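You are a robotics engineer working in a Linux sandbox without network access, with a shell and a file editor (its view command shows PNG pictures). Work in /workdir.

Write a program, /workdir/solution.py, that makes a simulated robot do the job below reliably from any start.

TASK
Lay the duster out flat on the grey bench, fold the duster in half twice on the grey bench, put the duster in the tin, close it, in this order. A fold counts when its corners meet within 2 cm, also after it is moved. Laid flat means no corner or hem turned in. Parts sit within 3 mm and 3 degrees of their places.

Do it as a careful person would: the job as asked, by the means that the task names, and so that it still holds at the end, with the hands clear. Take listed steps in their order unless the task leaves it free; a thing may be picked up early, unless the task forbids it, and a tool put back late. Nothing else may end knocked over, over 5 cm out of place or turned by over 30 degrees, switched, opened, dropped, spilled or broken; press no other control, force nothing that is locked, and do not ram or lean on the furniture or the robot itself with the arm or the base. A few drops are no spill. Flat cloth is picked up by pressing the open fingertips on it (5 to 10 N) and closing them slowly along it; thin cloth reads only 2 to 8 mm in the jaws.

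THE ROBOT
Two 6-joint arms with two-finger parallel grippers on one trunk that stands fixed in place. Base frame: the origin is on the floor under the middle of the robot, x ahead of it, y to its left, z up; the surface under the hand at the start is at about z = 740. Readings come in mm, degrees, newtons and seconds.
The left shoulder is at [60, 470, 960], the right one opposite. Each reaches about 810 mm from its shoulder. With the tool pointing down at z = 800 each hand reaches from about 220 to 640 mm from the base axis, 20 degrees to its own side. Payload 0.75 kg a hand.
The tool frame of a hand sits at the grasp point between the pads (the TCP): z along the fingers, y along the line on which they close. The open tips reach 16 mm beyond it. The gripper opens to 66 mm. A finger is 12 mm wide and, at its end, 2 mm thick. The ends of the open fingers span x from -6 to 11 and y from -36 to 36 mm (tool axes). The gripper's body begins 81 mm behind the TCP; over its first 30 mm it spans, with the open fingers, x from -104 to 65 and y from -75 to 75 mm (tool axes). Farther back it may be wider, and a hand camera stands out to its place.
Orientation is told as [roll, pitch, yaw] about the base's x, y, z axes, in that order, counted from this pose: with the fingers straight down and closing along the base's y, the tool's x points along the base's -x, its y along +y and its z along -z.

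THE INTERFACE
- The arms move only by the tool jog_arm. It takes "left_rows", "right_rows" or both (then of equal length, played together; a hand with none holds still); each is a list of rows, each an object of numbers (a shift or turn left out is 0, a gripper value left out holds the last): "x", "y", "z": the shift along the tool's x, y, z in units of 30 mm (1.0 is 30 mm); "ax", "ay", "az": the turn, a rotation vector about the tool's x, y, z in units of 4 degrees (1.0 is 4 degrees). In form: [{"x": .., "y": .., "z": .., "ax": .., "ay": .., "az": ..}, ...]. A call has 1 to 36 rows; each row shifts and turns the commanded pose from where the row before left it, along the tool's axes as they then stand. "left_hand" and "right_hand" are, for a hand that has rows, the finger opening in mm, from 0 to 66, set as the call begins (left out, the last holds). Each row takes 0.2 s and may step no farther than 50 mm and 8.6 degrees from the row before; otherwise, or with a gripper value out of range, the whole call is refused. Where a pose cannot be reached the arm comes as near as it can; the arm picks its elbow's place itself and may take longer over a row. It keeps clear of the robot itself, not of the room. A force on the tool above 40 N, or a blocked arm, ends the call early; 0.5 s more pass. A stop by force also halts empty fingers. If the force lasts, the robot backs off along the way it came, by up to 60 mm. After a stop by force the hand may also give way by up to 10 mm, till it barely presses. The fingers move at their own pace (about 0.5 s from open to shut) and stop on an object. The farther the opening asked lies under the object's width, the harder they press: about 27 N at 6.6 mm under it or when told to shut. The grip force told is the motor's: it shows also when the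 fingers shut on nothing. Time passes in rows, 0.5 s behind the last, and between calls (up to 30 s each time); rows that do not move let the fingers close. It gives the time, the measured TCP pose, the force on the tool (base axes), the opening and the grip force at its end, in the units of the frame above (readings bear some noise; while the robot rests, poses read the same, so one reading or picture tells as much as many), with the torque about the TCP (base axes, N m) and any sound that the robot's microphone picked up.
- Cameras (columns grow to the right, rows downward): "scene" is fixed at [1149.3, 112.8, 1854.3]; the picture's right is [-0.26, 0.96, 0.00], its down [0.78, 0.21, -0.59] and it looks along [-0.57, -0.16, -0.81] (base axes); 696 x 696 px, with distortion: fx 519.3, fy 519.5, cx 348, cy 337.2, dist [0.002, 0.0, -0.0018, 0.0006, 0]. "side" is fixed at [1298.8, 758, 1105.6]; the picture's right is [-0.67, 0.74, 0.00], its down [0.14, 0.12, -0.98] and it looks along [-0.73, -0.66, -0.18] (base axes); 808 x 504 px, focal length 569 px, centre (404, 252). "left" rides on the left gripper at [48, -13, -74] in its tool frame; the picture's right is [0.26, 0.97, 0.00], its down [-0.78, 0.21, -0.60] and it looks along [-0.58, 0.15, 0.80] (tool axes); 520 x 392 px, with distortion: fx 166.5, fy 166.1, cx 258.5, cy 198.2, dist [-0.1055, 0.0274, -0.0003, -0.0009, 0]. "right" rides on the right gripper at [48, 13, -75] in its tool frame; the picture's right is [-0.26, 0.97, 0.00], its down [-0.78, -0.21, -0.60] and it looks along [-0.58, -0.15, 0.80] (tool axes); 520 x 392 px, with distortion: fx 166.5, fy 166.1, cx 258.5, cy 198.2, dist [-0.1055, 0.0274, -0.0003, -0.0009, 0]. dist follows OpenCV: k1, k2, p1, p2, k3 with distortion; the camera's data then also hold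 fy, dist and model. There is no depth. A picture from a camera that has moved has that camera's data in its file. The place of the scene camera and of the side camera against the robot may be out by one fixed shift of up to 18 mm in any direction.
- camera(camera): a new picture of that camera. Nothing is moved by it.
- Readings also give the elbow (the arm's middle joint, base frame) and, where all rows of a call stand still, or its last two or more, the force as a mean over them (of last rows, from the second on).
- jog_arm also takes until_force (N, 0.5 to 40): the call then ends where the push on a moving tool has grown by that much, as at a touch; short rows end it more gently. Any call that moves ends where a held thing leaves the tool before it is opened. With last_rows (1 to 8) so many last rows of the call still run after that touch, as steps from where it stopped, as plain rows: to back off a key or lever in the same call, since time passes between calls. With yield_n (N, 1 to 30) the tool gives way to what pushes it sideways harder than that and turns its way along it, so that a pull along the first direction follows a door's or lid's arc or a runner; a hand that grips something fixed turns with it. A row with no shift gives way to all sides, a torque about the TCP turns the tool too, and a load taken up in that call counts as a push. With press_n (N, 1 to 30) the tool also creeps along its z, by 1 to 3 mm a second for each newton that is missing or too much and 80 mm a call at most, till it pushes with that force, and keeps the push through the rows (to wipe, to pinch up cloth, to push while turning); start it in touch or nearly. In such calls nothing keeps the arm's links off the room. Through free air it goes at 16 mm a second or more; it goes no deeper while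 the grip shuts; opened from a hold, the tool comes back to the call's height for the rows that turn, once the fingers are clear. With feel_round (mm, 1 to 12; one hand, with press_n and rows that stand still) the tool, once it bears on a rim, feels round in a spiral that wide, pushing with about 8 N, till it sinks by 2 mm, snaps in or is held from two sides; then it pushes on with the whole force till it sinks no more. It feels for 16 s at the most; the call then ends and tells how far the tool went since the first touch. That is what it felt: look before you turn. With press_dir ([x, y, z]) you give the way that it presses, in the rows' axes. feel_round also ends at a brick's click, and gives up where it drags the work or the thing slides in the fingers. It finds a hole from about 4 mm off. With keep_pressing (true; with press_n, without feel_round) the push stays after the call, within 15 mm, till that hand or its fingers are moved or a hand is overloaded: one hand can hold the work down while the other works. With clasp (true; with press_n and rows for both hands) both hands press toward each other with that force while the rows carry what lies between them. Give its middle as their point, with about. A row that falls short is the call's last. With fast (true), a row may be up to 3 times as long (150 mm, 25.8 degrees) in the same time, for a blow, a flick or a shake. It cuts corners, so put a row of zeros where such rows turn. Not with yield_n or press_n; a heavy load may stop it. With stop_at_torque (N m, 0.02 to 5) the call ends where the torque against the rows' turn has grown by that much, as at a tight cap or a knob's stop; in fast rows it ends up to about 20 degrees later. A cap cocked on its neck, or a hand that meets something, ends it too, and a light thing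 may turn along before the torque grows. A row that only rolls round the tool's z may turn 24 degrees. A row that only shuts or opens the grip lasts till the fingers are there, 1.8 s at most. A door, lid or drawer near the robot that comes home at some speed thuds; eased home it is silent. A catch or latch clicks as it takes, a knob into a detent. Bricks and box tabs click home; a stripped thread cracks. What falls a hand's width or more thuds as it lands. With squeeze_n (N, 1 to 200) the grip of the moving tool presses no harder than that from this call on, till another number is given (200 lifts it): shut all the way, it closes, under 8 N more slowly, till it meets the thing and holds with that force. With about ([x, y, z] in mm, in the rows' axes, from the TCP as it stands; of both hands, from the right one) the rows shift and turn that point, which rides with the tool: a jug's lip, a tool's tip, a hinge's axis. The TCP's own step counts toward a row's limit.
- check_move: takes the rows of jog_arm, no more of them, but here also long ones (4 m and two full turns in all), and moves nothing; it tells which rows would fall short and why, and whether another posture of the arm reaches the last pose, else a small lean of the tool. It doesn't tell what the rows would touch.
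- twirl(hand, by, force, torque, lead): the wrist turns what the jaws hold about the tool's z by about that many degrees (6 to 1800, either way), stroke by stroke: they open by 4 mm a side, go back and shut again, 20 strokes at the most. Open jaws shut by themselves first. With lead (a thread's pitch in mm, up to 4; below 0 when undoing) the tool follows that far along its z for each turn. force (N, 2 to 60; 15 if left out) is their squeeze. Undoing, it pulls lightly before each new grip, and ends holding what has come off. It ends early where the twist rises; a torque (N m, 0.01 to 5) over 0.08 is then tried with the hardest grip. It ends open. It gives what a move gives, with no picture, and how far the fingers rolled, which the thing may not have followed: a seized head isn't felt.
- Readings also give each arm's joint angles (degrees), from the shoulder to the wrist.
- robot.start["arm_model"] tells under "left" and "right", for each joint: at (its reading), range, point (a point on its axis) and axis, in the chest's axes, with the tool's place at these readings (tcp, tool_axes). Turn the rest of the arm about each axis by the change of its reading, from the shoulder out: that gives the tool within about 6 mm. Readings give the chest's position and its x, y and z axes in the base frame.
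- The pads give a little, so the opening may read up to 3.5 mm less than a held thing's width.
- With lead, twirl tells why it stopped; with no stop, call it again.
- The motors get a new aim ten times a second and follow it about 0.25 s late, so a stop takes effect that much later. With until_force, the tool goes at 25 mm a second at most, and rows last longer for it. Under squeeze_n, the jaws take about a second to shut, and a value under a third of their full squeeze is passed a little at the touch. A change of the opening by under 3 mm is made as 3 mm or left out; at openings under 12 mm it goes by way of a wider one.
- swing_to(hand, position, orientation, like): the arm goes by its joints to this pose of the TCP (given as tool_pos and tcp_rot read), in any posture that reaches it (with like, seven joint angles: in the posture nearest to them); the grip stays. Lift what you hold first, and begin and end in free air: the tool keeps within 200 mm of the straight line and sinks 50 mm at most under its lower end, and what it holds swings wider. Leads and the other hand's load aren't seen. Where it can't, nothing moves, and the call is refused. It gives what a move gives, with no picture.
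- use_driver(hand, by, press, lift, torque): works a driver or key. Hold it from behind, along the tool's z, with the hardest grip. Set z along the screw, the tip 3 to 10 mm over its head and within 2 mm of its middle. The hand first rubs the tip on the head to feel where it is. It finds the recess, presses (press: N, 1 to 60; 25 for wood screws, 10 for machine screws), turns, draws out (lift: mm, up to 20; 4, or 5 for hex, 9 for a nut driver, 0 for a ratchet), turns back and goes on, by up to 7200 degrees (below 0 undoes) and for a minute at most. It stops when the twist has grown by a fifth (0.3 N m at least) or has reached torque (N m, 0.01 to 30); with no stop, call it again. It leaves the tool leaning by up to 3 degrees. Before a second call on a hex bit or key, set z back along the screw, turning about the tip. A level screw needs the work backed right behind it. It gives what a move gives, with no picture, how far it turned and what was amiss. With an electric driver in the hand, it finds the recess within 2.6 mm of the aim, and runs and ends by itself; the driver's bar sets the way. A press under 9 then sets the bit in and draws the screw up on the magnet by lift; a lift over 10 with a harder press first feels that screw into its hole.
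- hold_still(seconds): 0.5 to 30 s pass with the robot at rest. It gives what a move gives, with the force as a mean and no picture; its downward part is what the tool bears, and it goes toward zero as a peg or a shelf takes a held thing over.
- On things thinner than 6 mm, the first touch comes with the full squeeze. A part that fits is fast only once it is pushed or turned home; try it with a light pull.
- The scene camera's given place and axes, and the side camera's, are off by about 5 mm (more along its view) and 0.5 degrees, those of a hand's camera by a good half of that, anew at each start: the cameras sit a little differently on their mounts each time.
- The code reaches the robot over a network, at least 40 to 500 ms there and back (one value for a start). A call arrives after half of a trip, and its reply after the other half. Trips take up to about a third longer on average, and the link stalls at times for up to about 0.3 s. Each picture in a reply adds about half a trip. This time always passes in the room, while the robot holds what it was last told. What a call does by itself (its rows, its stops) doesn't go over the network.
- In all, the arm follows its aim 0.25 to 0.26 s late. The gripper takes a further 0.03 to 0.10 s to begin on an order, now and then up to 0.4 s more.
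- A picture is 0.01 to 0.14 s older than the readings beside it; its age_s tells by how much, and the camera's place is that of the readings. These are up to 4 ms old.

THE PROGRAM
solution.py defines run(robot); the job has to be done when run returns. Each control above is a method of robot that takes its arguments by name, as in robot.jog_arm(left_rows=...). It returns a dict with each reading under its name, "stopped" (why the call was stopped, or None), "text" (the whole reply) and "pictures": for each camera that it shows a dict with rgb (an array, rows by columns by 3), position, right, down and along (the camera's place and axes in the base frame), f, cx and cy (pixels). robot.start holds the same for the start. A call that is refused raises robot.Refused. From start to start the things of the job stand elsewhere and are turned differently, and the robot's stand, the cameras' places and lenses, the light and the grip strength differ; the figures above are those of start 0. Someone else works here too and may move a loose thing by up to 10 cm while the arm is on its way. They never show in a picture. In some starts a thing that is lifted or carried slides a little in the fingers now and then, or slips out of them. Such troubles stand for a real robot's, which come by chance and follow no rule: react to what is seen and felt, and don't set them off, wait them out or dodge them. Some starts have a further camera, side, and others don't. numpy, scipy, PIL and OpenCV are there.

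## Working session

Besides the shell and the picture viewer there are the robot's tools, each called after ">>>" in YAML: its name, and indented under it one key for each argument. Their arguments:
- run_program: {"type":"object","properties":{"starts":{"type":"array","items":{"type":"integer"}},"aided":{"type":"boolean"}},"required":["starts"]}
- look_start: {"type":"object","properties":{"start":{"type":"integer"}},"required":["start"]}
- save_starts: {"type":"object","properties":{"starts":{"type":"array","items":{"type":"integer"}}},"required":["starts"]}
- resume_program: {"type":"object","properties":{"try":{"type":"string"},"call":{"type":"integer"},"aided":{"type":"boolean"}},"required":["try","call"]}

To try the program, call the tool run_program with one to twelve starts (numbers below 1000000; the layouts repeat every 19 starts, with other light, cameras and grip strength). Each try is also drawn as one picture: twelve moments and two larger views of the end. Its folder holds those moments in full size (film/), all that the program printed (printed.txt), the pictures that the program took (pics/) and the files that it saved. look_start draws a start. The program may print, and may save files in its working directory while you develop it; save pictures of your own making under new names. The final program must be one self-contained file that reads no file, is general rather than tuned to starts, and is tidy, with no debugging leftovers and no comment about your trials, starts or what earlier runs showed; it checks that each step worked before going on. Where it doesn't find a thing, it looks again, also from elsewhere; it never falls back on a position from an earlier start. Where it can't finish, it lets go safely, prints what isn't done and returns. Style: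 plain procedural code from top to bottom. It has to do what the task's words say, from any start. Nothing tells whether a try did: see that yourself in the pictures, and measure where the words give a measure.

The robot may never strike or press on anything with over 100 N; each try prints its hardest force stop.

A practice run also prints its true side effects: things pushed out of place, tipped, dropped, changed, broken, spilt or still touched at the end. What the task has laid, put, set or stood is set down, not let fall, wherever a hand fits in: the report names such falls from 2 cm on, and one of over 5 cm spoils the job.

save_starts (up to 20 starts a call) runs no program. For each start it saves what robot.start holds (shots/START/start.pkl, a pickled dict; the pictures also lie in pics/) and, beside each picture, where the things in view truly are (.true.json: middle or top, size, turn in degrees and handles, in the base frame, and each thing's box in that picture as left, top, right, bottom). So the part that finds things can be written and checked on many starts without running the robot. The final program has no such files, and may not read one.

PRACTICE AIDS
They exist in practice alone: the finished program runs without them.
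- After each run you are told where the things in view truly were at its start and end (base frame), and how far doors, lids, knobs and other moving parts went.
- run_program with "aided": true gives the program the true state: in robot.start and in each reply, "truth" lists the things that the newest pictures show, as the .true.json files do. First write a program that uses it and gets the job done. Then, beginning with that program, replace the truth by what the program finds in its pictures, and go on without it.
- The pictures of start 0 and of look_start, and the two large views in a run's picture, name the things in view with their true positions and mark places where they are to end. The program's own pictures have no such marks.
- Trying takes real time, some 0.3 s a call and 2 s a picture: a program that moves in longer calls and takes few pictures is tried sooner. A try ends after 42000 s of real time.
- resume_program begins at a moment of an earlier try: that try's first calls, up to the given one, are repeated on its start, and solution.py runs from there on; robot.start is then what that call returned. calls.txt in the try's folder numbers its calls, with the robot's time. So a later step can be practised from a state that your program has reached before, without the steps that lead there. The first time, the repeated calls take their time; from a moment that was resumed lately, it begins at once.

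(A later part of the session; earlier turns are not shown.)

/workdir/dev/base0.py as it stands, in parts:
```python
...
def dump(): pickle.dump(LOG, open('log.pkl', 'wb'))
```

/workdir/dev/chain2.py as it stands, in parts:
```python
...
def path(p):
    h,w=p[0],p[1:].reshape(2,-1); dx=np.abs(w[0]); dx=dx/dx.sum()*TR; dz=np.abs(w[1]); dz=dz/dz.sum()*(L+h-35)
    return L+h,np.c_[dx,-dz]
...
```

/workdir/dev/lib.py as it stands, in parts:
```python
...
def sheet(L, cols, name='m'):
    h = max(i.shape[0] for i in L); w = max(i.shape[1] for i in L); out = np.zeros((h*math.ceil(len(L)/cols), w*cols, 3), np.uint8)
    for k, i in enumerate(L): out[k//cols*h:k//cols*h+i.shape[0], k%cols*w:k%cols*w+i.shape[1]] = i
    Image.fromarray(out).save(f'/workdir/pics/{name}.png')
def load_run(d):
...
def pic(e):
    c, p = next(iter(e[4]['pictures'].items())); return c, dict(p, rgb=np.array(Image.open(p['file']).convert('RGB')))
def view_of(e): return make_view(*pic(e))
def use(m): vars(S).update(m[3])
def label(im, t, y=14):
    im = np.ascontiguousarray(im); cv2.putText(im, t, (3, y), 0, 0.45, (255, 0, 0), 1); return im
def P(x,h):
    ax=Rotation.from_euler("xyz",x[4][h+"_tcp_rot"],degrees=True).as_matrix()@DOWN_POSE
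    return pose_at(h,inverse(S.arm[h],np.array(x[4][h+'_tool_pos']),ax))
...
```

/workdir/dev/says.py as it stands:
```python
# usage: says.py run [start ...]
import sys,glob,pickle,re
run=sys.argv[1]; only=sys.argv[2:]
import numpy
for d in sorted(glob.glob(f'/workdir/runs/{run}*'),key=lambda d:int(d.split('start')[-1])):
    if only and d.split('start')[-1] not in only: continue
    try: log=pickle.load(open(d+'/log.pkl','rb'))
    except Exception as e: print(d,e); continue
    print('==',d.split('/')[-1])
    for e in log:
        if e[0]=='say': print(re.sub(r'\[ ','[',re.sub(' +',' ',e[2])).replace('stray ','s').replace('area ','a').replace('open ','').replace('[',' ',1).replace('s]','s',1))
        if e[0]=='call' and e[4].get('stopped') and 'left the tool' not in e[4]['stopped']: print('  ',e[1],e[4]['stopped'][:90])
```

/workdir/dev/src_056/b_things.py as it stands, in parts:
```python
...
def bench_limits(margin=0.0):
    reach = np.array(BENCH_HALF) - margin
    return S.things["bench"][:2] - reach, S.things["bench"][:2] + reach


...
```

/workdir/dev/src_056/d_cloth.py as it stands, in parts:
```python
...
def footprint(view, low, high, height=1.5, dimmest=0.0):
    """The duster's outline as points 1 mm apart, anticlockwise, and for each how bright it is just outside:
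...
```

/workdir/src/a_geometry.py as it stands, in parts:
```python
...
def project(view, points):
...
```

View /workdir/pics/m1.png

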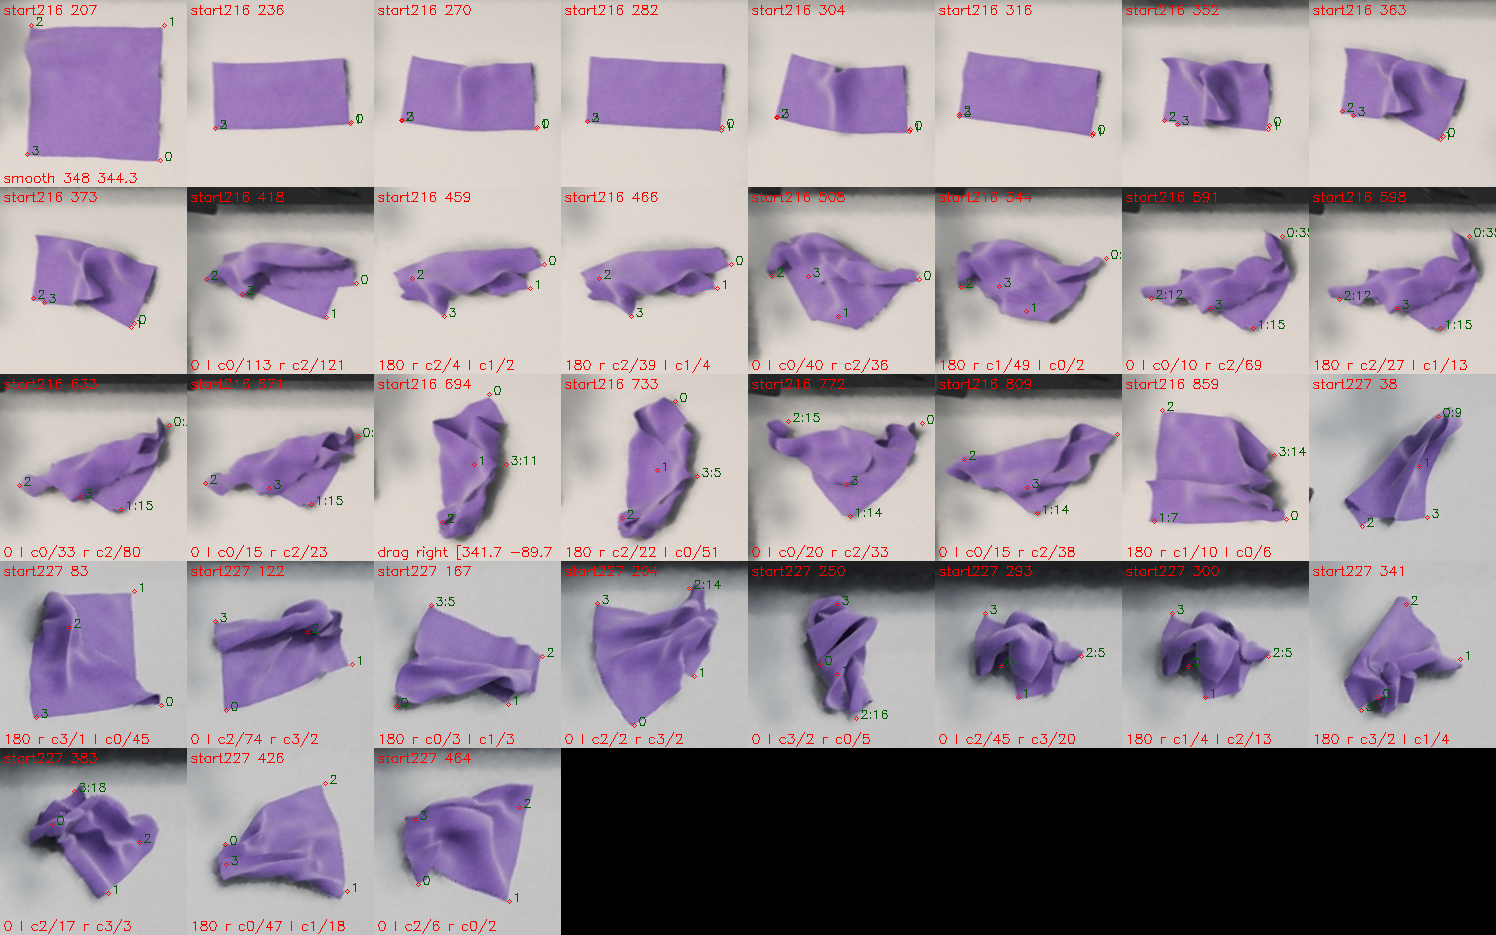

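View /workdir/pics/m2.png

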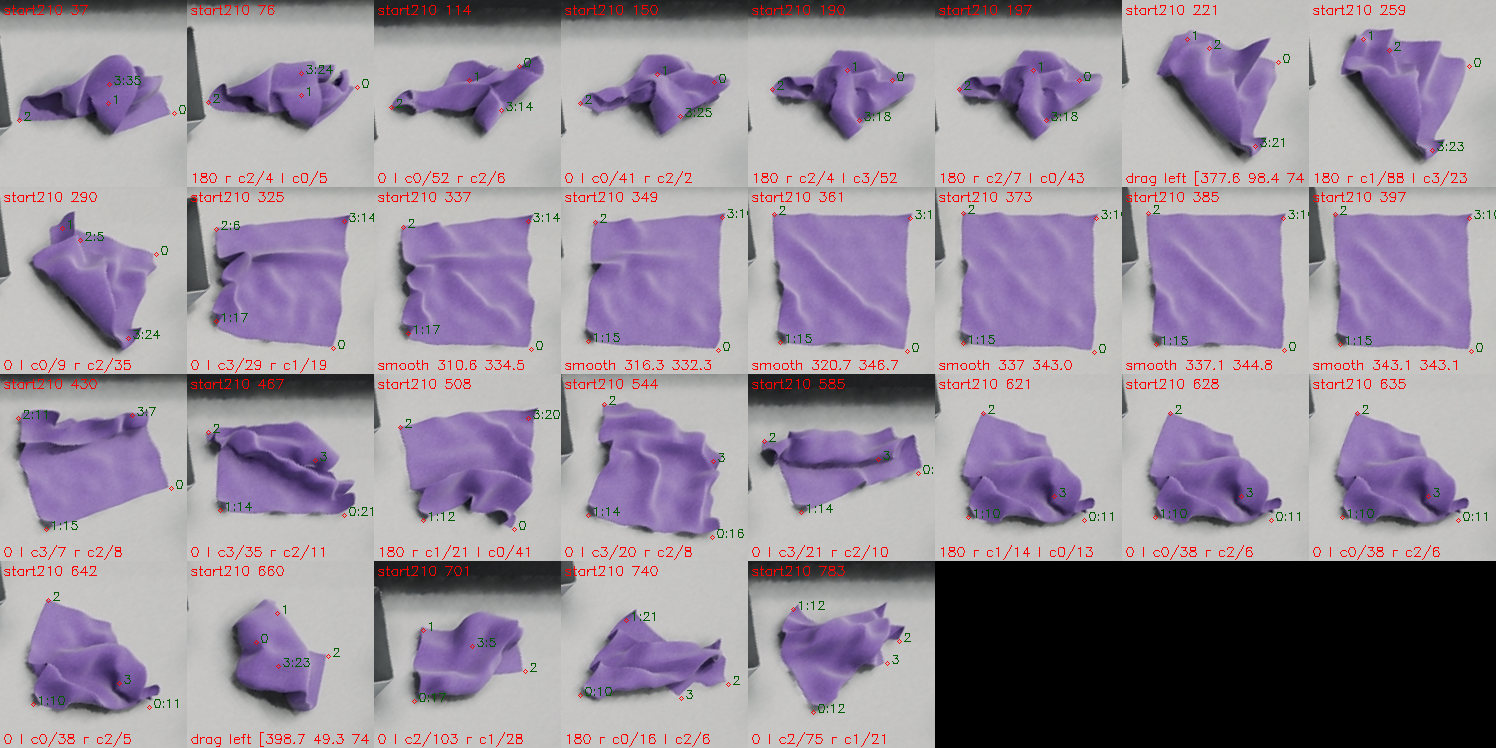

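```bash
cd /workdir; python3 dev/says.py 057 227 | head -70; python3 dev/says.py 057 210 | grep -v smooth | tail -62
```

```text
== 057_start227
 21 23s calibrated 0.98/149 0.99/552 1.00/551
 37 48s lid moved True [2.5 -4. ]
 38 48s SEE [257 112] s67 a0.34 | 0.33 [94 98 119 151 185 244] top 60
 38 48s pair 180.0 r c3/1 l c0/45
 66 86s taut 212.1
 67 86s length 192.0
 83 106s SEE [214 200] s46 a0.69 | 0.7 [134 176 212 219 229 291] top 44
 83 106s pair 0.0 l c2/74 r c3/2
 105 137s taut 202.4
 106 137s length 168.0
 122 159s SEE [151 224] s21 a0.55 | 0.53 [100 162 168 204 243 260] top 47
 122 159s pair 180.0 r c0/3 l c1/3
 150 197s taut 254.8
 151 197s length 148.0
 167 218s SEE [173 231] s74 a0.51 | 0.56 [107 194 204 223 227 282] top 38
 167 218s pair 0.0 l c2/2 r c3/2
 187 246s taut 191.5
 188 246s length 192.0
 204 267s SEE [208 215] s77 a0.60 | 0.6 [141 160 169 221 232 268] top 42
 204 267s pair 0.0 l c3/2 r c0/5
   233 stopped in row 3 (left hand): the arm was blocked (hand on the other arm); the commanded p
 233 305s taut 41.1
 234 305s length 128.0
 250 332s SEE [202 113] s46 a0.31 | 0.31 [36 89 113 120 127 211] top 57
 250 332s pair 0.0 l c2/45 r c3/20
 276 366s taut 185.8
 277 366s length 100.0
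 293 389s SEE [130 172] s41 a0.32 | 0.34 [65 101 138 147 165 192] top 63
 293 389s pair 180.0 r c1/4 l c2/13
 300 403s SEE [130 172] s40 a0.32 | 0.34 [65 101 138 147 165 192] top 63
 300 403s pair 180.0 r c3/2 l c1/4
 324 439s taut 162.5
 325 439s length 70.0
 341 461s SEE [147 186] s53 a0.38 | 0.41 [39 141 164 177 202 210] top 41
 341 461s pair 0.0 l c2/17 r c3/3
 366 496s taut 122.2
 367 496s length 144.0
 383 518s SEE [157 187] s39 a0.44 | 0.44 [75 109 151 161 162 196] top 44
 383 518s pair 180.0 r c0/47 l c1/18
 409 551s taut 215.7
 410 551s length 110.0
 426 571s SEE [170 229] s81 a0.50 | 0.56 [36 201 212 226 232 238] top 24
 426 571s pair 0.0 l c2/6 r c0/2
 447 599s taut 203.5
 448 599s length 160.0
 464 619s SEE [205 207] s78 a0.58 | 0.57 [117 168 172 190 227 230] top 33
 464 619s smooth 236.5 287.2
 482 644s SEE [201 225] s76 a0.65 | 0.62 [125 170 182 225 228 268] top 22
 482 644s smooth 265.4 306.8
 494 663s SEE [211 231] s54 a0.76 | 0.74 [172 187 189 233 248 300] top 21
 494 663s smooth 265.2 337.8
 506 681s SEE [206 230] s18 a0.80 | 0.77 [173 194 201 237 283 287] top 21
 506 681s smooth 315.5 299.0
 518 698s SEE [212 235] s36 a0.83 | 0.84 [192 204 210 244 275 325] top 21
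 518 698s smooth 296.1 331.8
 530 715s SEE [199 231] s22 a0.79 | 0.75 [182 193 210 231 289 290] top 20
 530 715s smooth 314.7 306.2
 542 733s SEE [209 233] s31 a0.82 | 0.83 [204 206 210 242 283 324] top 23
 542 733s pair 180.0 r c0/1 l c1/2
 561 762s taut 225.0
 562 762s length 170.0
 578 782s SEE [166 242] s13 a0.69 | 0.69 [158 179 202 241 256 298] top 32
 578 782s pair 0.0 l c2/3 r c3/5
 602 814s taut 213.3
 603 814s length 184.0
 619 835s SEE [233 237] s19 a0.93 | 0.92 [225 230 238 243 317 344] top 22
 619 835s smooth 310.8 342.3
 631 852s SEE [240 242] s11 a1.00 | 1.0 [233 243 244 244 341 341] top 18
 631 852s smooth 344.9 342.7
 259 349s pair 0.0 l c0/9 r c2/35
 275 371s pinch [1.0, 2.0]
 286 384s pinch [0.0]
 290 390s SEE [149 242] s61 a0.47 | 0.53 [38 140 163 176 200 234] top 39
 290 390s pair 0.0 l c3/29 r c1/19
 308 421s taut 192.1
 309 421s length 182.0
 325 441s SEE [225 223] s27 a0.84 | 0.86 [168 219 232 235 296 304] top 39
 337 458s SEE [224 224] s15 a0.87 | 0.9 [194 225 227 232 298 321] top 23
 349 475s SEE [231 235] s14 a0.94 | 0.94 [216 231 238 241 323 331] top 18
 361 491s SEE [235 233] s17 a0.96 | 0.96 [231 234 242 247 326 347] top 15
 373 508s SEE [239 240] s17 a0.99 | 0.99 [236 239 241 243 331 347] top 15
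 385 524s SEE [237 236] s18 a0.98 | 1.0 [234 239 241 246 326 351] top 15
 397 540s SEE [238 238] s17 a0.99 | 1.0 [238 239 242 245 329 351] top 15
 397 540s pair 0.0 l c3/7 r c2/8
 413 571s taut 197.3
 414 571s length 162.0
 430 592s SEE [209 242] s63 a0.73 | 0.71 [150 207 208 239 259 306] top 31
 430 592s pair 0.0 l c3/35 r c2/11
 450 627s taut 195.9
 451 627s length 138.0
 467 648s SEE [159 246] s57 a0.60 | 0.55 [114 143 196 202 225 291] top 29
 467 648s pair 180.0 r c1/21 l c0/41
 491 682s taut 204.8
 492 682s length 160.0
 508 702s SEE [185 228] s26 a0.68 | 0.68 [167 175 205 233 267 279] top 35
 508 702s pair 0.0 l c3/20 r c2/8
 527 731s taut 199.2
 528 731s length 172.0
 544 753s SEE [212 219] s45 a0.73 | 0.72 [140 203 224 229 248 312] top 22
 544 753s pair 0.0 l c3/21 r c2/10
 568 785s taut 195.0
 569 785s length 98.0
 585 807s SEE [134 246] s67 a0.45 | 0.43 [78 146 170 211 225 287] top 33
 585 807s pair 180.0 r c1/14 l c0/13
 604 835s taut 195.2
 605 835s length 160.0
 621 855s SEE [179 241] s60 a0.53 | 0.51 [70 161 191 199 210 268] top 36
 621 855s pair 0.0 l c0/38 r c2/6
 624 859s the left hand cannot reach [541. 86. 775.]
 628 865s SEE [179 241] s60 a0.53 | 0.51 [70 161 191 199 210 268] top 36
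 628 865s pair 0.0 l c0/38 r c2/6
 631 869s the left hand cannot reach [540. 83. 749.]
 635 876s SEE [179 241] s60 a0.53 | 0.51 [70 161 191 199 210 268] top 36
 635 876s pair 0.0 l c0/38 r c2/5
 638 880s the left hand cannot reach [541. 85. 775.]
 642 886s SEE [179 241] s60 a0.53 | 0.51 [70 161 191 199 210 268] top 36
 642 886s drag left [398.7 49.3 740. ]
 660 920s SEE [199 130] s48 a0.35 | 0.4 [63 65 95 98 122 134] top 42
 660 920s pair 0.0 l c2/103 r c1/28
 684 958s taut 146.9
 685 958s length 84.0
 701 980s SEE [122 190] s19 a0.38 | 0.37 [95 107 132 147 201 210] top 46
 701 980s pair 180.0 r c0/16 l c2/6
 723 1010s taut 217.7
 724 1010s length 98.0
 740 1036s SEE [131 240] s54 a0.40 | 0.43 [90 160 175 184 220 271] top 38
 740 1036s pair 0.0 l c2/75 r c1/21
 766 1072s taut 171.5
 767 1072s length 146.0
 783 1093s SEE [160 200] s83 a0.41 | 0.42 [47 161 190 197 201 204] top 41
 783 1093s pair 0.0 l c2/25 r c1/11
```

```bash
cd /workdir; python3 dev/sees.py 9 057_start212:130:560 057_start227:460:660 && cp pics/m.png pics/m1.png; python3 dev/sees.py 9 057_start214:130:760 057_start223:100:9999 && cp pics/m.png pics/m2.png; python3 dev/says.py 05 | grep -E "==|blocked|stopped" | grep -B1 -E "blocked|stopped" | cut -c1-200
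```

```text
== 051_start54
   33 stopped in row 6 (left hand): the force on the tool passed its limit at 40 N (the readings
== 054_start59
   140 stopped in row 1 (right hand): the force on the tool passed its limit at 40 N (the reading
--
== 057_start217
   57 stopped in row 3 (left hand): the arm was blocked (arm near the other arm); the commanded 
--
== 057_start227
   233 stopped in row 3 (left hand): the arm was blocked (hand on the other arm); the commanded p
```

View /workdir/pics/m1.png

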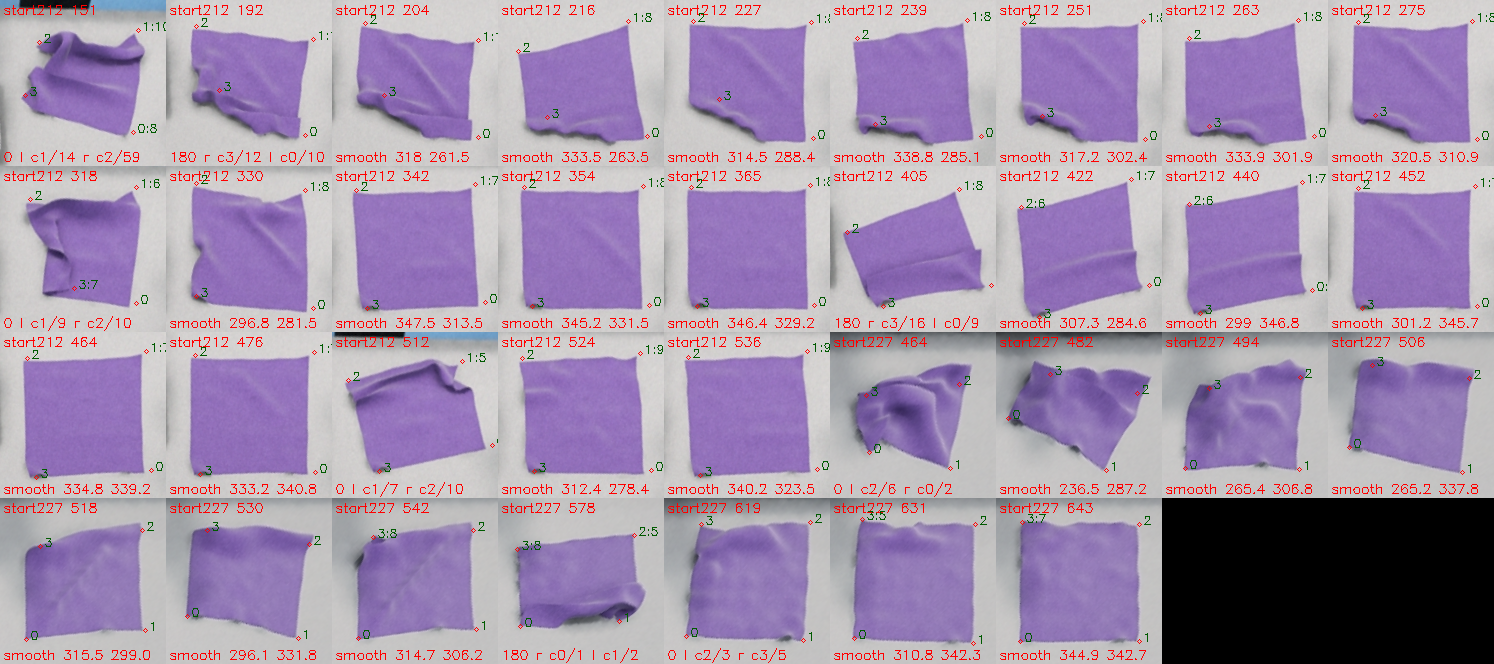

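View /workdir/pics/m2.png

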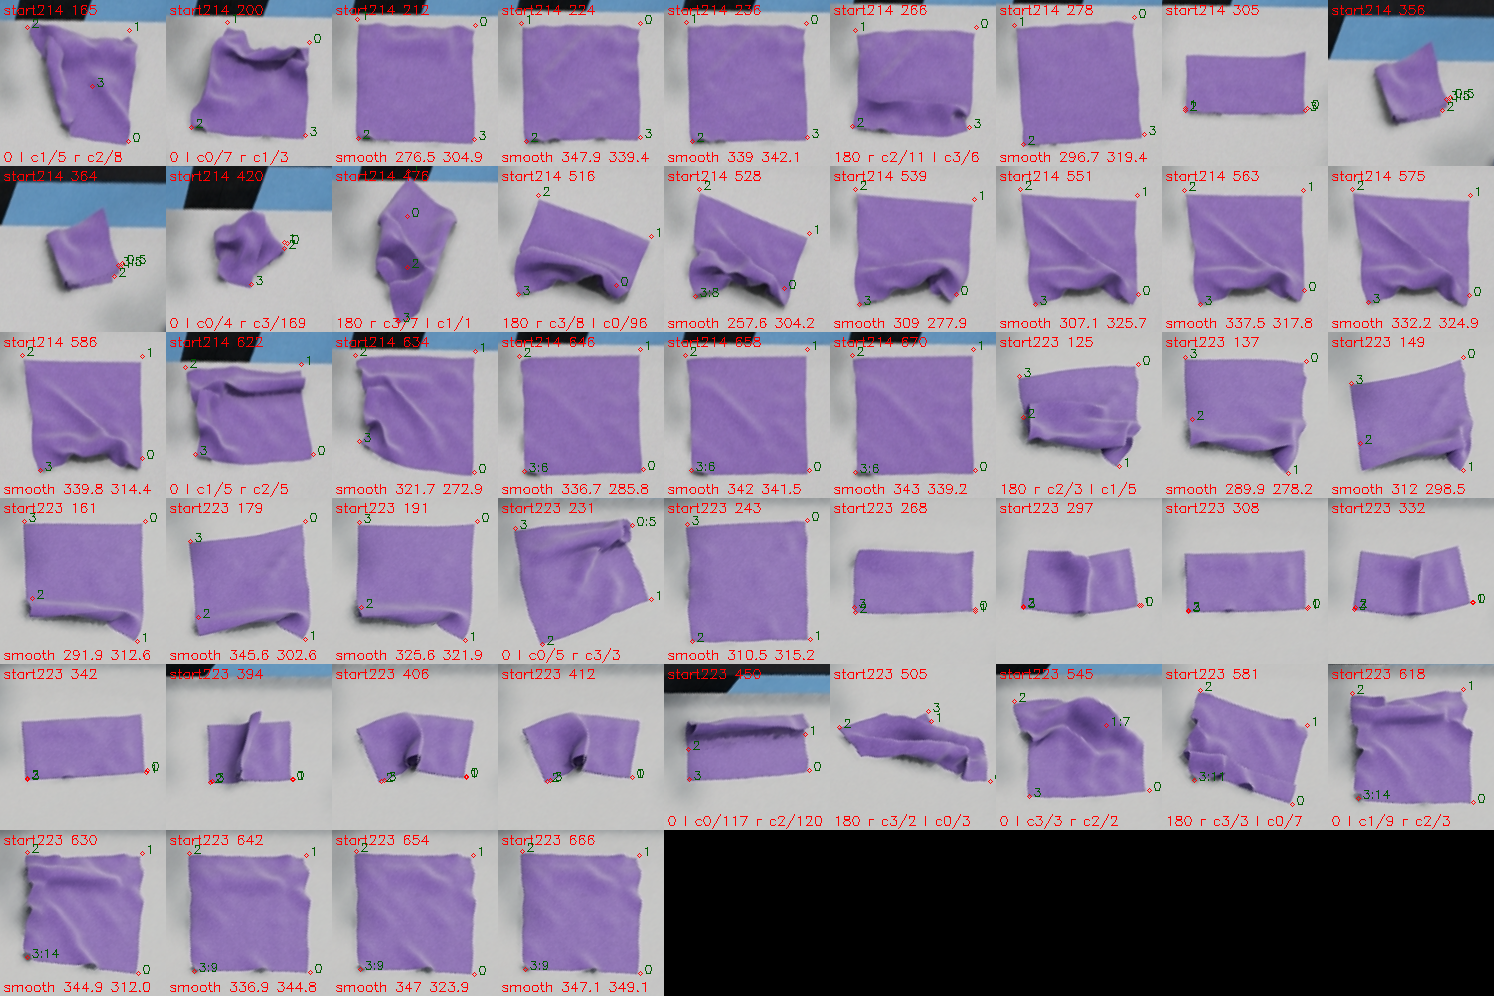

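```bash
cd /workdir; cat > dev/t72.py <<'E'
# near-flat looks: my measures against the truth
exec(open('/workdir/dev/lib.py').read())
import os
R=[]
for r in sys.argv[1:]:
  for d in sorted(glob.glob(f'/workdir/runs/{r}*')):
    if not os.path.exists(d+'/log.pkl'): continue
    log=load_run(d.split('/')[-1]); last=None
    for i,e in enumerate(log):
        if e[0]=='call' and e[2]=='camera' and e[3]['camera']=='scene': last=e
        if e[0]=='mark' and e[2]=='see' and e[4] and 'duster' in e[4] and last is not None:
            T=e[4]['duster']
            if T['lies_open']<0.5: continue
            use(e)
            try: v=view_of(last)
            except Exception: continue
            o,light=footprint(v,*bench_limits(-30.))
            if o is None: continue
            R.append(dict(run=d.split('/')[-1],call=e[1],o=o.astype(np.float32),light=light.astype(np.float16),C=np.array(T['own_corners']),open=T['lies_open'],top=T['top_z']-740,eye=v.place))
pickle.dump(R,open('/workdir/dev/opens.pkl','wb')); print(len(R))
E
time python3 dev/t72.py 048 051 054 055 056 057; cat dev/f3.py; python3 dev/f3.py 057 | cut -c1-250
```

```text
889
import pickle,glob,re,sys
for r in sys.argv[1:]:
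  for d in sorted(glob.glob(f'/workdir/runs/{r}*'),key=lambda d:int(d.split('start')[-1])):
    try: log=pickle.load(open(d+'/log.pkl','rb'))
    except Exception: continue
    print('==',d[-11:]); on=False; line=''
    for e in log:
        if e[0]=='mark' and e[2]=='flat':
            if line: print(line)
            on=True; line=f' FLAT@{e[1]}'
        if e[0]=='call' and on and 'force on the tool' in (e[4].get('stopped') or ''): line+=' FORCE'
        if e[0]!='say' or not on: continue
        t=re.sub(r'\[ +','[',re.sub(' +',' ',e[2].split('] ',1)[1]))
        if t.startswith(('pair','smooth','lid','drag')): on=False; continue
        if t.startswith('SEE'): m=re.search(r'SEE (\[.*?\]) stray (\d+)(.*?(\[.*\]))?',t); line+=f'\n   {e[1]} see {m[1]} s{m[2]} {m[4]}'
        elif t.startswith('depth'): line+=' d'+t[6:]
        elif t.startswith('shot'):
            m=re.search(r'shot (\w+).*gap ([\d.]+) grip ([\d.]+).*?(\[.*\])',t)
            if m and m[1]!='slid': sp=m[4].strip('[]').split(); line+=f' {m[1][0]}:{m[2]}/{float(m[3]):.0f}({sp[1]},{sp[2]}-{sp[5]})'
        elif t.startswith(('uneven','packet','taken')) or t.startswith('pinch') and '0.0' in t: line+=' '+t
    print(line)
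== 57_start210

== 57_start212
 FLAT@536
   564 see [118 242] s3 [5 11 234 238 245 249] d4.0 d3.3 b:3.3/4(11,221-235) d:3.3/3(11,166-180) n:3.9/29(6,155-163) n:4.5/9(6,156-165) uneven [0.6 -5.2] [166. 164.8]
   624 see [119 118] s3 [2 2 3 6 6 7] packet [123.7 121.3] 0.97 taken 3.3 [2 2 4 6 6 8]
   666 see [121 117] s10 [1 5 6 6 11 11] packet [125.1 122.2] 0.92
   672 see [120 122] s7 [1 5 6 6 11 11]
== 57_start213

== 57_start214
 FLAT@278
   305 see [118 241] s10 [4 5 246 246 249 249] d3.2 b:2.4/14(4,237-240) d:2.4/14(1,180-182) n:3.6/26(1,162-163) n:4.1/10(2,162-165) uneven [3.7 -3.4] [160.3 150.8]
   356 see [129 119] s12 [7 8 9 22 22 29] packet [133.2 130.1] 0.89
   364 see [129 119] s12 [7 8 9 22 22 29]
 FLAT@670
== 57_start215

== 57_start216
 FLAT@207
   236 see [120 242] s4 [2 2 245 246 247 248] d4.7 d0.7 b:1.7/1(4,240-242)
   270 see [122 234] s10 [1 3 245 246 246 247]
   282 see [120 244] s4 [2 4 244 246 246 247] d-0.7 b:1.7/2(4,237-241)
   304 see [120 228] s15 [2 4 241 243 243 245]
   316 see [120 243] s4 [2 5 244 244 246 246] d1.4 b:2.0/22(9,224-231) d:2.0/21(8,174-175) n:1.7/28(33,182-207) n:2.6/1(30,160-192)
   352 see [118 187] s10 [9 26 164 167 190 192]
   363 see [119 209] s15 [8 22 164 168 186 190]
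   373 see [119 209] s15 [8 22 164 168 186 190]
== 57_start217

== 57_start219
 FLAT@590
   619 see [120 242] s5 [1 9 247 248 248 249] d2.0 b:4.2/0(9,234-236)
   641 see [121 216] s12 [3 9 234 235 235 235]
   653 see [120 244] s4 [3 11 247 247 248 248] d-0.1 b:10.1/0(10,237-240)
   675 see [120 242] s5 [3 10 246 247 249 250]
   687 see [120 244] s5 [5 10 247 247 249 249]
== 57_start220
 FLAT@146 pinch [2.0, 0.0]
   172 see [231 237] s18 [196 245 245 245 328 330]
 FLAT@196
   223 see [119 243] s5 [1 3 244 244 247 247] d1.4 b:2.9/4(5,234-240) d:2.9/4(5,196-202) n:3.6/33(5,181-189) n:3.6/9(3,164-168) uneven [-6.7 7.3] [156.7 159.4]
   270 see [123 121] s9 [3 4 5 10 11 14] packet [124.6 126.8] 0.95 taken 2.7 [3 4 5 11 12 15]
   299 see [120 124] s5 [2 4 5 8 10 12] packet [127.8 122.9] 0.95
== 57_start223
 FLAT@243
   268 see [127 243] s8 [4 10 245 245 247 247] d6.5 d1.0 b:2.9/0(3,237-242)
   297 see [124 226] s12 [1 3 239 239 242 242]
   308 see [120 244] s6 [2 2 244 244 245 245] d0.0 b:1.9/0(3,239-243)
   332 see [123 223] s12 [3 3 239 240 242 243]
   342 see [119 245] s4 [2 4 244 244 246 247] d3.1 d-0.0 b:1.9/34(4,229-233) d:1.9/33(3,163-167) n:2.0/33(4,161-166) n:2.7/1(4,162-167)
   394 see [120 169] s23 [2 4 164 166 167 169]
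   406 see [122 218] s24 [2 7 166 167 173 174]
   412 see [122 218] s24 [2 7 166 167 173 174]
== 57_start227
 FLAT@643
   674 see [120 244] s7 [2 2 243 243 244 244] d5.2 d3.0 b:2.7/10(2,235-235) d:2.7/10(2,177-179) n:4.0/22(3,155-159) n:4.9/7(2,158-161) uneven [-0.6 -0.4] [162. 162.5]
   733 see [123 115] s8 [4 5 5 6 6 7] packet [125.4 125.7] 0.95 taken 2.9 [2 5 6 6 6 7]
   761 see [121 125] s6 [1 4 5 6 8 9] packet [126.8 125.6] 0.95
== 57_start228
 FLAT@110
   144 see [120 244] s10 [5 5 240 245 245 250] d3.9 b:2.8/0(12,234-249)
   171 see [119 239] s14 [5 12 236 241 248 253]
   183 see [119 248] s7 [5 7 238 243 245 250] d0.5 b:2.8/3(7,234-244) d:2.1/29(7,233-243) n:2.1/29(2,207-208) n:3.5/8(2,208-209) uneven [0.6 5.7] [123.3 262. ]
   227 see [121 197] s8 [2 2 208 208 209 209]
   240 see [119 237] s9 [2 3 228 229 231 232]
 FLAT@416 pinch [1.8, 0.0]
   449 see [215 243] s9 [200 225 242 245 323 323]
 FLAT@473
   500 see [121 245] s4 [2 3 247 247 248 248] d3.0 b:2.1/29(3,236-238) d:2.1/29(2,199-200) n:4.2/28(2,187-189) n:3.8/11(3,165-167) uneven [4.1 -9.9] [156.3 161.2]
   550 see [121 127] s7 [2 2 3 3 5 5] packet [122.7 123.1] 0.97 taken 2.8 [2 3 4 4 5 6]
   578 see [125 122] s4 [2 4 4 5 6 7] packet [123. 126.7] 0.97
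real	4m3.748s
user	2m58.078s
sys	0m31.209s
```

```bash
cd /workdir; cat > dev/t73.py <<'E'
import pickle,glob,sys
import numpy as np
for r in sys.argv[1:]:
  for d in sorted(glob.glob(f'/workdir/runs/{r}*'),key=lambda d:int(d.split('start')[-1])):
    try: log=pickle.load(open(d+'/log.pkl','rb'))
    except Exception: continue
    for i,e in enumerate(log):
        if e[0]=='say' and 'shot bitten' in e[2]:
            calls=[x for x in log[:i] if x[0]=='call' and x[2]=='jog_arm'][-7:]
            cams=[x for x in log[:i] if x[0]=='call'][-2:]
            dep=[x[2].split('depth')[1] for x in log[:i] if x[0]=='say' and 'depth' in x[2]][-1]
            nxt=[x[2] for x in log[i+1:] if x[0]=='say'][:1]
            print(d[-8:],e[1],'d'+dep,' '.join(f"{c[3].get('left_hand','-')}>{c[4]['left_finger_gap']}/{c[4]['left_grip_force']:.0f}" for c in calls[1:]),'|',' '.join(f"{c[4].get('left_finger_gap')}/{c[4].get('left_grip_force')}" for c in cams),f"dt{calls[-1][4]['time']-calls[-2][4]['time']:.1f} n{len(calls[-1][3]['left_rows'])}",'HELD' if nxt and 'drawn' in nxt[0] else 'lost', e[2].split('] ')[-2].split('[')[-1] if '] ' in e[2] else '')
E
python3 dev/t73.py 055 056 057
```

```text
start135 200 d 4.0 45.0>43.8/0 34.0>34.3/1 24.0>22.4/2 15.0>15.4/0 7.0>6.3/0 2.2>2.1/30 | None/None None/None dt1.7 n5 HELD   3   3 229 232 232 235
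start149 175 d 3.0 45.0>42.9/0 34.0>33.0/1 24.0>23.3/1 15.0>13.2/0 7.0>7.5/0 2.2>2.0/0 | None/None None/None dt1.9 n5 lost   4  18 229 233 247 251
start149 210 d 1.5 45.0>43.8/1 34.0>34.1/1 24.0>24.2/2 15.0>14.5/1 7.0>6.4/2 2.2>1.8/1 | None/None None/None dt1.9 n5 lost   4  13 228 231 241 244
start149 249 d 2.0 45.0>43.3/1 34.0>33.7/1 24.0>24.2/1 15.0>14.7/2 7.0>6.4/3 2.2>2.2/1 | None/None None/None dt1.6 n5 lost  11  11 223 228 234 239
start149 283 d 1.7 45.0>43.8/2 34.0>34.1/2 24.0>24.2/0 15.0>14.7/2 7.0>7.3/6 0.0>2.0/33 | None/None None/None dt2.5 n5 HELD   2   8 232 233 240 241
start154 245 d 2.0 45.0>43.3/1 34.0>33.9/1 24.0>24.2/1 15.0>14.4/1 7.0>6.2/0 2.2>2.3/20 | None/None None/None dt2.1 n5 HELD   2   5 230 231 232 233
start168 164 d 1.5 45.0>42.8/0 34.0>32.9/1 24.0>23.2/1 15.0>14.8/0 7.0>6.3/2 2.2>3.0/4 | None/None None/None dt2.0 n5 HELD   3   9 228 231 235 238
start173 168 d 1.8 45.0>43.3/1 34.0>33.4/0 24.0>23.3/0 15.0>13.9/1 7.0>7.3/0 2.2>3.1/4 | None/None None/None dt2.0 n5 HELD   3   4 233 234 236 237
start183 294 d 3.3 45.0>43.2/1 34.0>33.6/0 24.0>24.0/1 15.0>14.2/0 7.0>7.2/2 2.2>4.3/0 | None/None None/None dt2.3 n5 lost   2   9 228 229 233 234
start183 330 d 1.1 45.0>43.9/1 34.0>33.4/0 24.0>23.5/0 15.0>13.9/1 7.0>7.0/0 2.2>2.6/11 | None/None None/None dt1.7 n5 HELD   2   9 234 235 239 240
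start192 321 d 0.9 45.0>43.2/1 34.0>33.6/0 24.0>23.7/0 15.0>14.1/1 7.0>5.8/0 2.2>2.6/2 | None/None None/None dt1.8 n5 HELD   4   4 231 234 234 237
start202 307 d 3.0 45.0>43.2/0 34.0>33.5/0 24.0>23.9/2 15.0>14.3/2 7.0>7.0/0 2.2>1.8/1 | None/None None/None dt1.6 n5 lost   2   9 237 239 242 244
start202 353 d -1.5 45.0>43.4/1 34.0>31.7/1 24.0>24.2/0 15.0>14.6/1 7.0>7.3/0 2.2>2.6/10 | None/None None/None dt1.7 n5 HELD   3   9 235 237 240 242
start206 157 d 1.1 45.0>42.7/1 34.0>32.9/0 24.0>23.0/0 15.0>14.6/0 7.0>7.1/0 2.2>2.7/12 | None/None None/None dt1.8 n5 HELD   2   8 229 230 236 237
start138 321 d 2.7 45.0>45.4/0 34.0>33.2/1 24.0>23.6/1 15.0>14.2/2 7.0>7.6/3 2.2>3.0/2 | None/None None/None dt2.2 n5 HELD   2   6 232 233 238 239
start146 168 d 3.6 45.0>43.0/1 34.0>33.1/0 24.0>23.2/1 15.0>13.6/1 7.0>6.9/0 2.2>3.9/9 | None/None None/None dt1.8 n5 HELD   4  10 226 230 234 238
start147 285 d 3.9 45.0>44.0/1 34.0>34.4/0 24.0>22.3/1 15.0>13.9/2 7.0>5.9/0 2.2>2.7/15 | None/None None/None dt1.8 n5 HELD   6   6 229 229 234 234
start150 147 d 2.9 45.0>44.9/2 34.0>33.3/0 24.0>23.8/1 15.0>14.2/1 7.0>6.6/0 2.2>3.3/4 | None/None None/None dt1.8 n5 HELD   1   4 234 234 238 238
start151 211 d 1.0 45.0>43.5/1 34.0>33.7/0 24.0>23.8/1 15.0>14.1/1 7.0>6.0/0 2.2>3.1/3 | None/None None/None dt1.8 n5 HELD   3   4 233 235 237 239
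start152 259 d 2.1 45.0>43.6/0 34.0>33.8/1 24.0>24.5/1 15.0>14.8/1 7.0>7.2/0 2.2>2.2/0 | None/None None/None dt1.7 n5 lost   5   9 231 236 239 244
start152 307 d -1.0 45.0>45.0/0 34.0>32.4/1 24.0>22.7/0 15.0>13.0/0 7.0>6.1/3 2.2>2.2/0 | None/None None/None dt1.8 n5 lost   6   8 231 236 238 243
start152 340 d 1.1 45.0>43.6/2 34.0>34.2/1 24.0>22.3/2 15.0>14.8/0 7.0>6.8/6 2.2>2.2/2 | None/None None/None dt1.5 n5 HELD   9  14 221 229 230 238
start211 258 d 4.0 45.0>43.9/0 34.0>33.5/1 24.0>24.1/2 15.0>14.8/2 7.0>8.3/6 2.2>2.5/12 | None/None None/None dt2.2 n5 HELD   1   2 233 233 233 233
start221 148 d 2.4 45.0>45.1/0 34.0>32.8/1 24.0>23.1/1 15.0>13.4/1 7.0>7.1/0 2.2>2.7/10 | None/None None/None dt1.7 n5 HELD   4   7 228 229 234 235
start221 220 d 3.7 45.0>45.4/1 34.0>34.0/1 24.0>24.8/1 15.0>15.5/2 7.0>6.7/0 2.2>2.7/11 | None/None None/None dt1.7 n5 HELD   2   3 212 213 213 213
start225 215 d 2.2 45.0>45.0/0 34.0>33.0/1 24.0>23.1/1 15.0>14.3/0 7.0>7.0/0 2.2>2.1/0 | None/None None/None dt1.8 n5 lost   4   9 239 243 247 251
start225 248 d -0.4 45.0>43.7/1 34.0>33.8/0 24.0>23.9/0 15.0>14.3/2 7.0>6.5/0 2.2>2.9/3 | None/None None/None dt2.3 n5 HELD   4   7 230 234 236 240
start225 301 d 3.4 45.0>44.2/2 34.0>32.2/2 24.0>22.6/2 15.0>15.6/3 7.0>7.5/0 2.2>2.1/2 | None/None None/None dt1.8 n5 lost   8  10 204 209 209 215
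start212 594 d 3.3 45.0>43.8/1 34.0>34.2/1 24.0>22.5/2 15.0>13.2/2 7.0>5.4/0 2.2>3.3/4 | None/None None/None dt1.8 n5 HELD   4  11 221 224 232 235
start214 326 d 3.2 45.0>44.2/1 34.0>32.3/1 24.0>22.5/1 15.0>13.2/1 7.0>6.6/2 2.2>2.4/14 | None/None None/None dt1.8 n5 HELD   2   4 237 238 239 240
start216 266 d 0.7 45.0>45.2/0 34.0>32.7/1 24.0>22.8/1 15.0>13.2/0 7.0>7.3/0 2.2>1.7/1 | None/None None/None dt1.6 n5 lost   2   4 240 241 241 242
start216 300 d -0.7 45.0>43.6/2 34.0>33.7/1 24.0>24.1/0 15.0>14.5/1 7.0>6.3/0 2.2>1.7/2 | None/None None/None dt1.6 n5 lost   3   4 237 238 240 241
start216 333 d 1.4 45.0>44.2/2 34.0>32.0/2 24.0>22.8/2 15.0>13.9/3 7.0>7.6/0 0.0>2.0/22 | None/None None/None dt1.6 n5 HELD   2   9 224 226 229 231
start219 637 d 2.0 45.0>43.3/1 34.0>33.7/1 24.0>24.4/0 15.0>15.2/1 7.0>7.7/0 2.2>4.2/0 | None/None None/None dt2.2 n5 lost   3   9 234 235 236 236
start219 671 d -0.1 45.0>42.7/1 34.0>32.3/1 24.0>22.7/2 15.0>13.2/2 7.0>7.3/3 2.2>10.1/0 | None/None None/None dt1.5 n5 lost   3  10 237 238 239 240
start220 240 d 1.4 45.0>42.4/1 34.0>32.8/0 24.0>23.0/0 15.0>13.2/2 7.0>6.2/1 2.2>2.9/4 | None/None None/None dt2.0 n5 HELD   1   5 234 235 239 240
start223 293 d 1.0 45.0>43.0/1 34.0>33.8/0 24.0>23.5/0 15.0>13.9/2 7.0>6.1/0 2.2>2.9/0 | None/None None/None dt2.4 n5 lost   3   3 237 239 240 242
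start223 328 d 0.0 45.0>43.5/1 34.0>34.2/0 24.0>23.5/0 15.0>13.9/1 7.0>7.0/0 2.2>1.9/0 | None/None None/None dt2.6 n5 lost   3   3 239 240 242 243
start223 373 d -0.0 45.0>42.3/1 34.0>33.2/1 24.0>22.6/2 15.0>13.4/3 7.0>6.1/0 0.0>1.9/34 | None/None None/None dt1.9 n5 HELD   3   4 229 231 232 233
start227 702 d 3.0 45.0>43.9/1 34.0>34.6/1 24.0>22.3/1 15.0>13.3/2 7.0>7.0/2 2.2>2.7/10 | None/None None/None dt1.7 n5 HELD   1   2 235 235 235 235
start228 167 d 3.9 45.0>46.2/0 34.0>33.6/0 24.0>23.8/1 15.0>14.0/0 7.0>7.3/0 2.2>2.8/0 | None/None None/None dt2.2 n5 lost   4  12 234 237 246 249
start228 205 d 0.5 45.0>45.1/0 34.0>33.9/0 24.0>23.1/0 15.0>13.6/0 7.0>6.6/0 2.2>2.8/3 | None/None None/None dt2.5 n5 HELD   4   7 234 237 240 244
start228 519 d 3.0 45.0>45.1/0 34.0>32.2/1 24.0>22.8/1 15.0>12.9/1 7.0>7.0/0 2.2>2.1/29 | None/None None/None dt2.7 n5 HELD   2   3 236 237 237 238
```

```bash
cd /workdir; cat > dev/t74.py <<'E'
exec(open('/workdir/dev/lib.py').read())
L=[]; W=250
for spec in sys.argv[1:]:
    run,n=spec.split(':'); n=int(n); log=load_run(run); use([e for e in log if e[0]=='mark'][0])
    cams=[e for e in log if e[0]=='call' and e[2]=='camera' and e[1]<=n]
    left=[e for e in cams if e[3]['camera']=='left'][-2:]
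    for e in left:
        c,p=pic(e); L.append(label(cv2.resize(p['rgb'][130:330,160:360],(W,W),interpolation=cv2.INTER_CUBIC),f'{run[-3:]} {e[1]}'))
    e=cams[-1]; c,p=pic(e); v=view_of(e)
    j=[x for x in log if x[0]=='call' and x[2]=='jog_arm' and x[1]<=n][-1]; t=P(j,'left')[0]
    if c=='side':
        x,y=project(v,t).astype(int); r=45; L.append(cv2.resize(p['rgb'][y-r:y+r,x-r:x+r],(W,W),interpolation=cv2.INTER_CUBIC))
    else: L.append(np.zeros((W,W,3),np.uint8))
sheet(L,6)
E
python3 dev/t74.py 057_start216:266 057_start216:300 057_start219:637 057_start219:671 057_start223:293 057_start223:328 057_start228:167 055_start202:307 057_start227:702 057_start214:326
```

```text
(no output)
```

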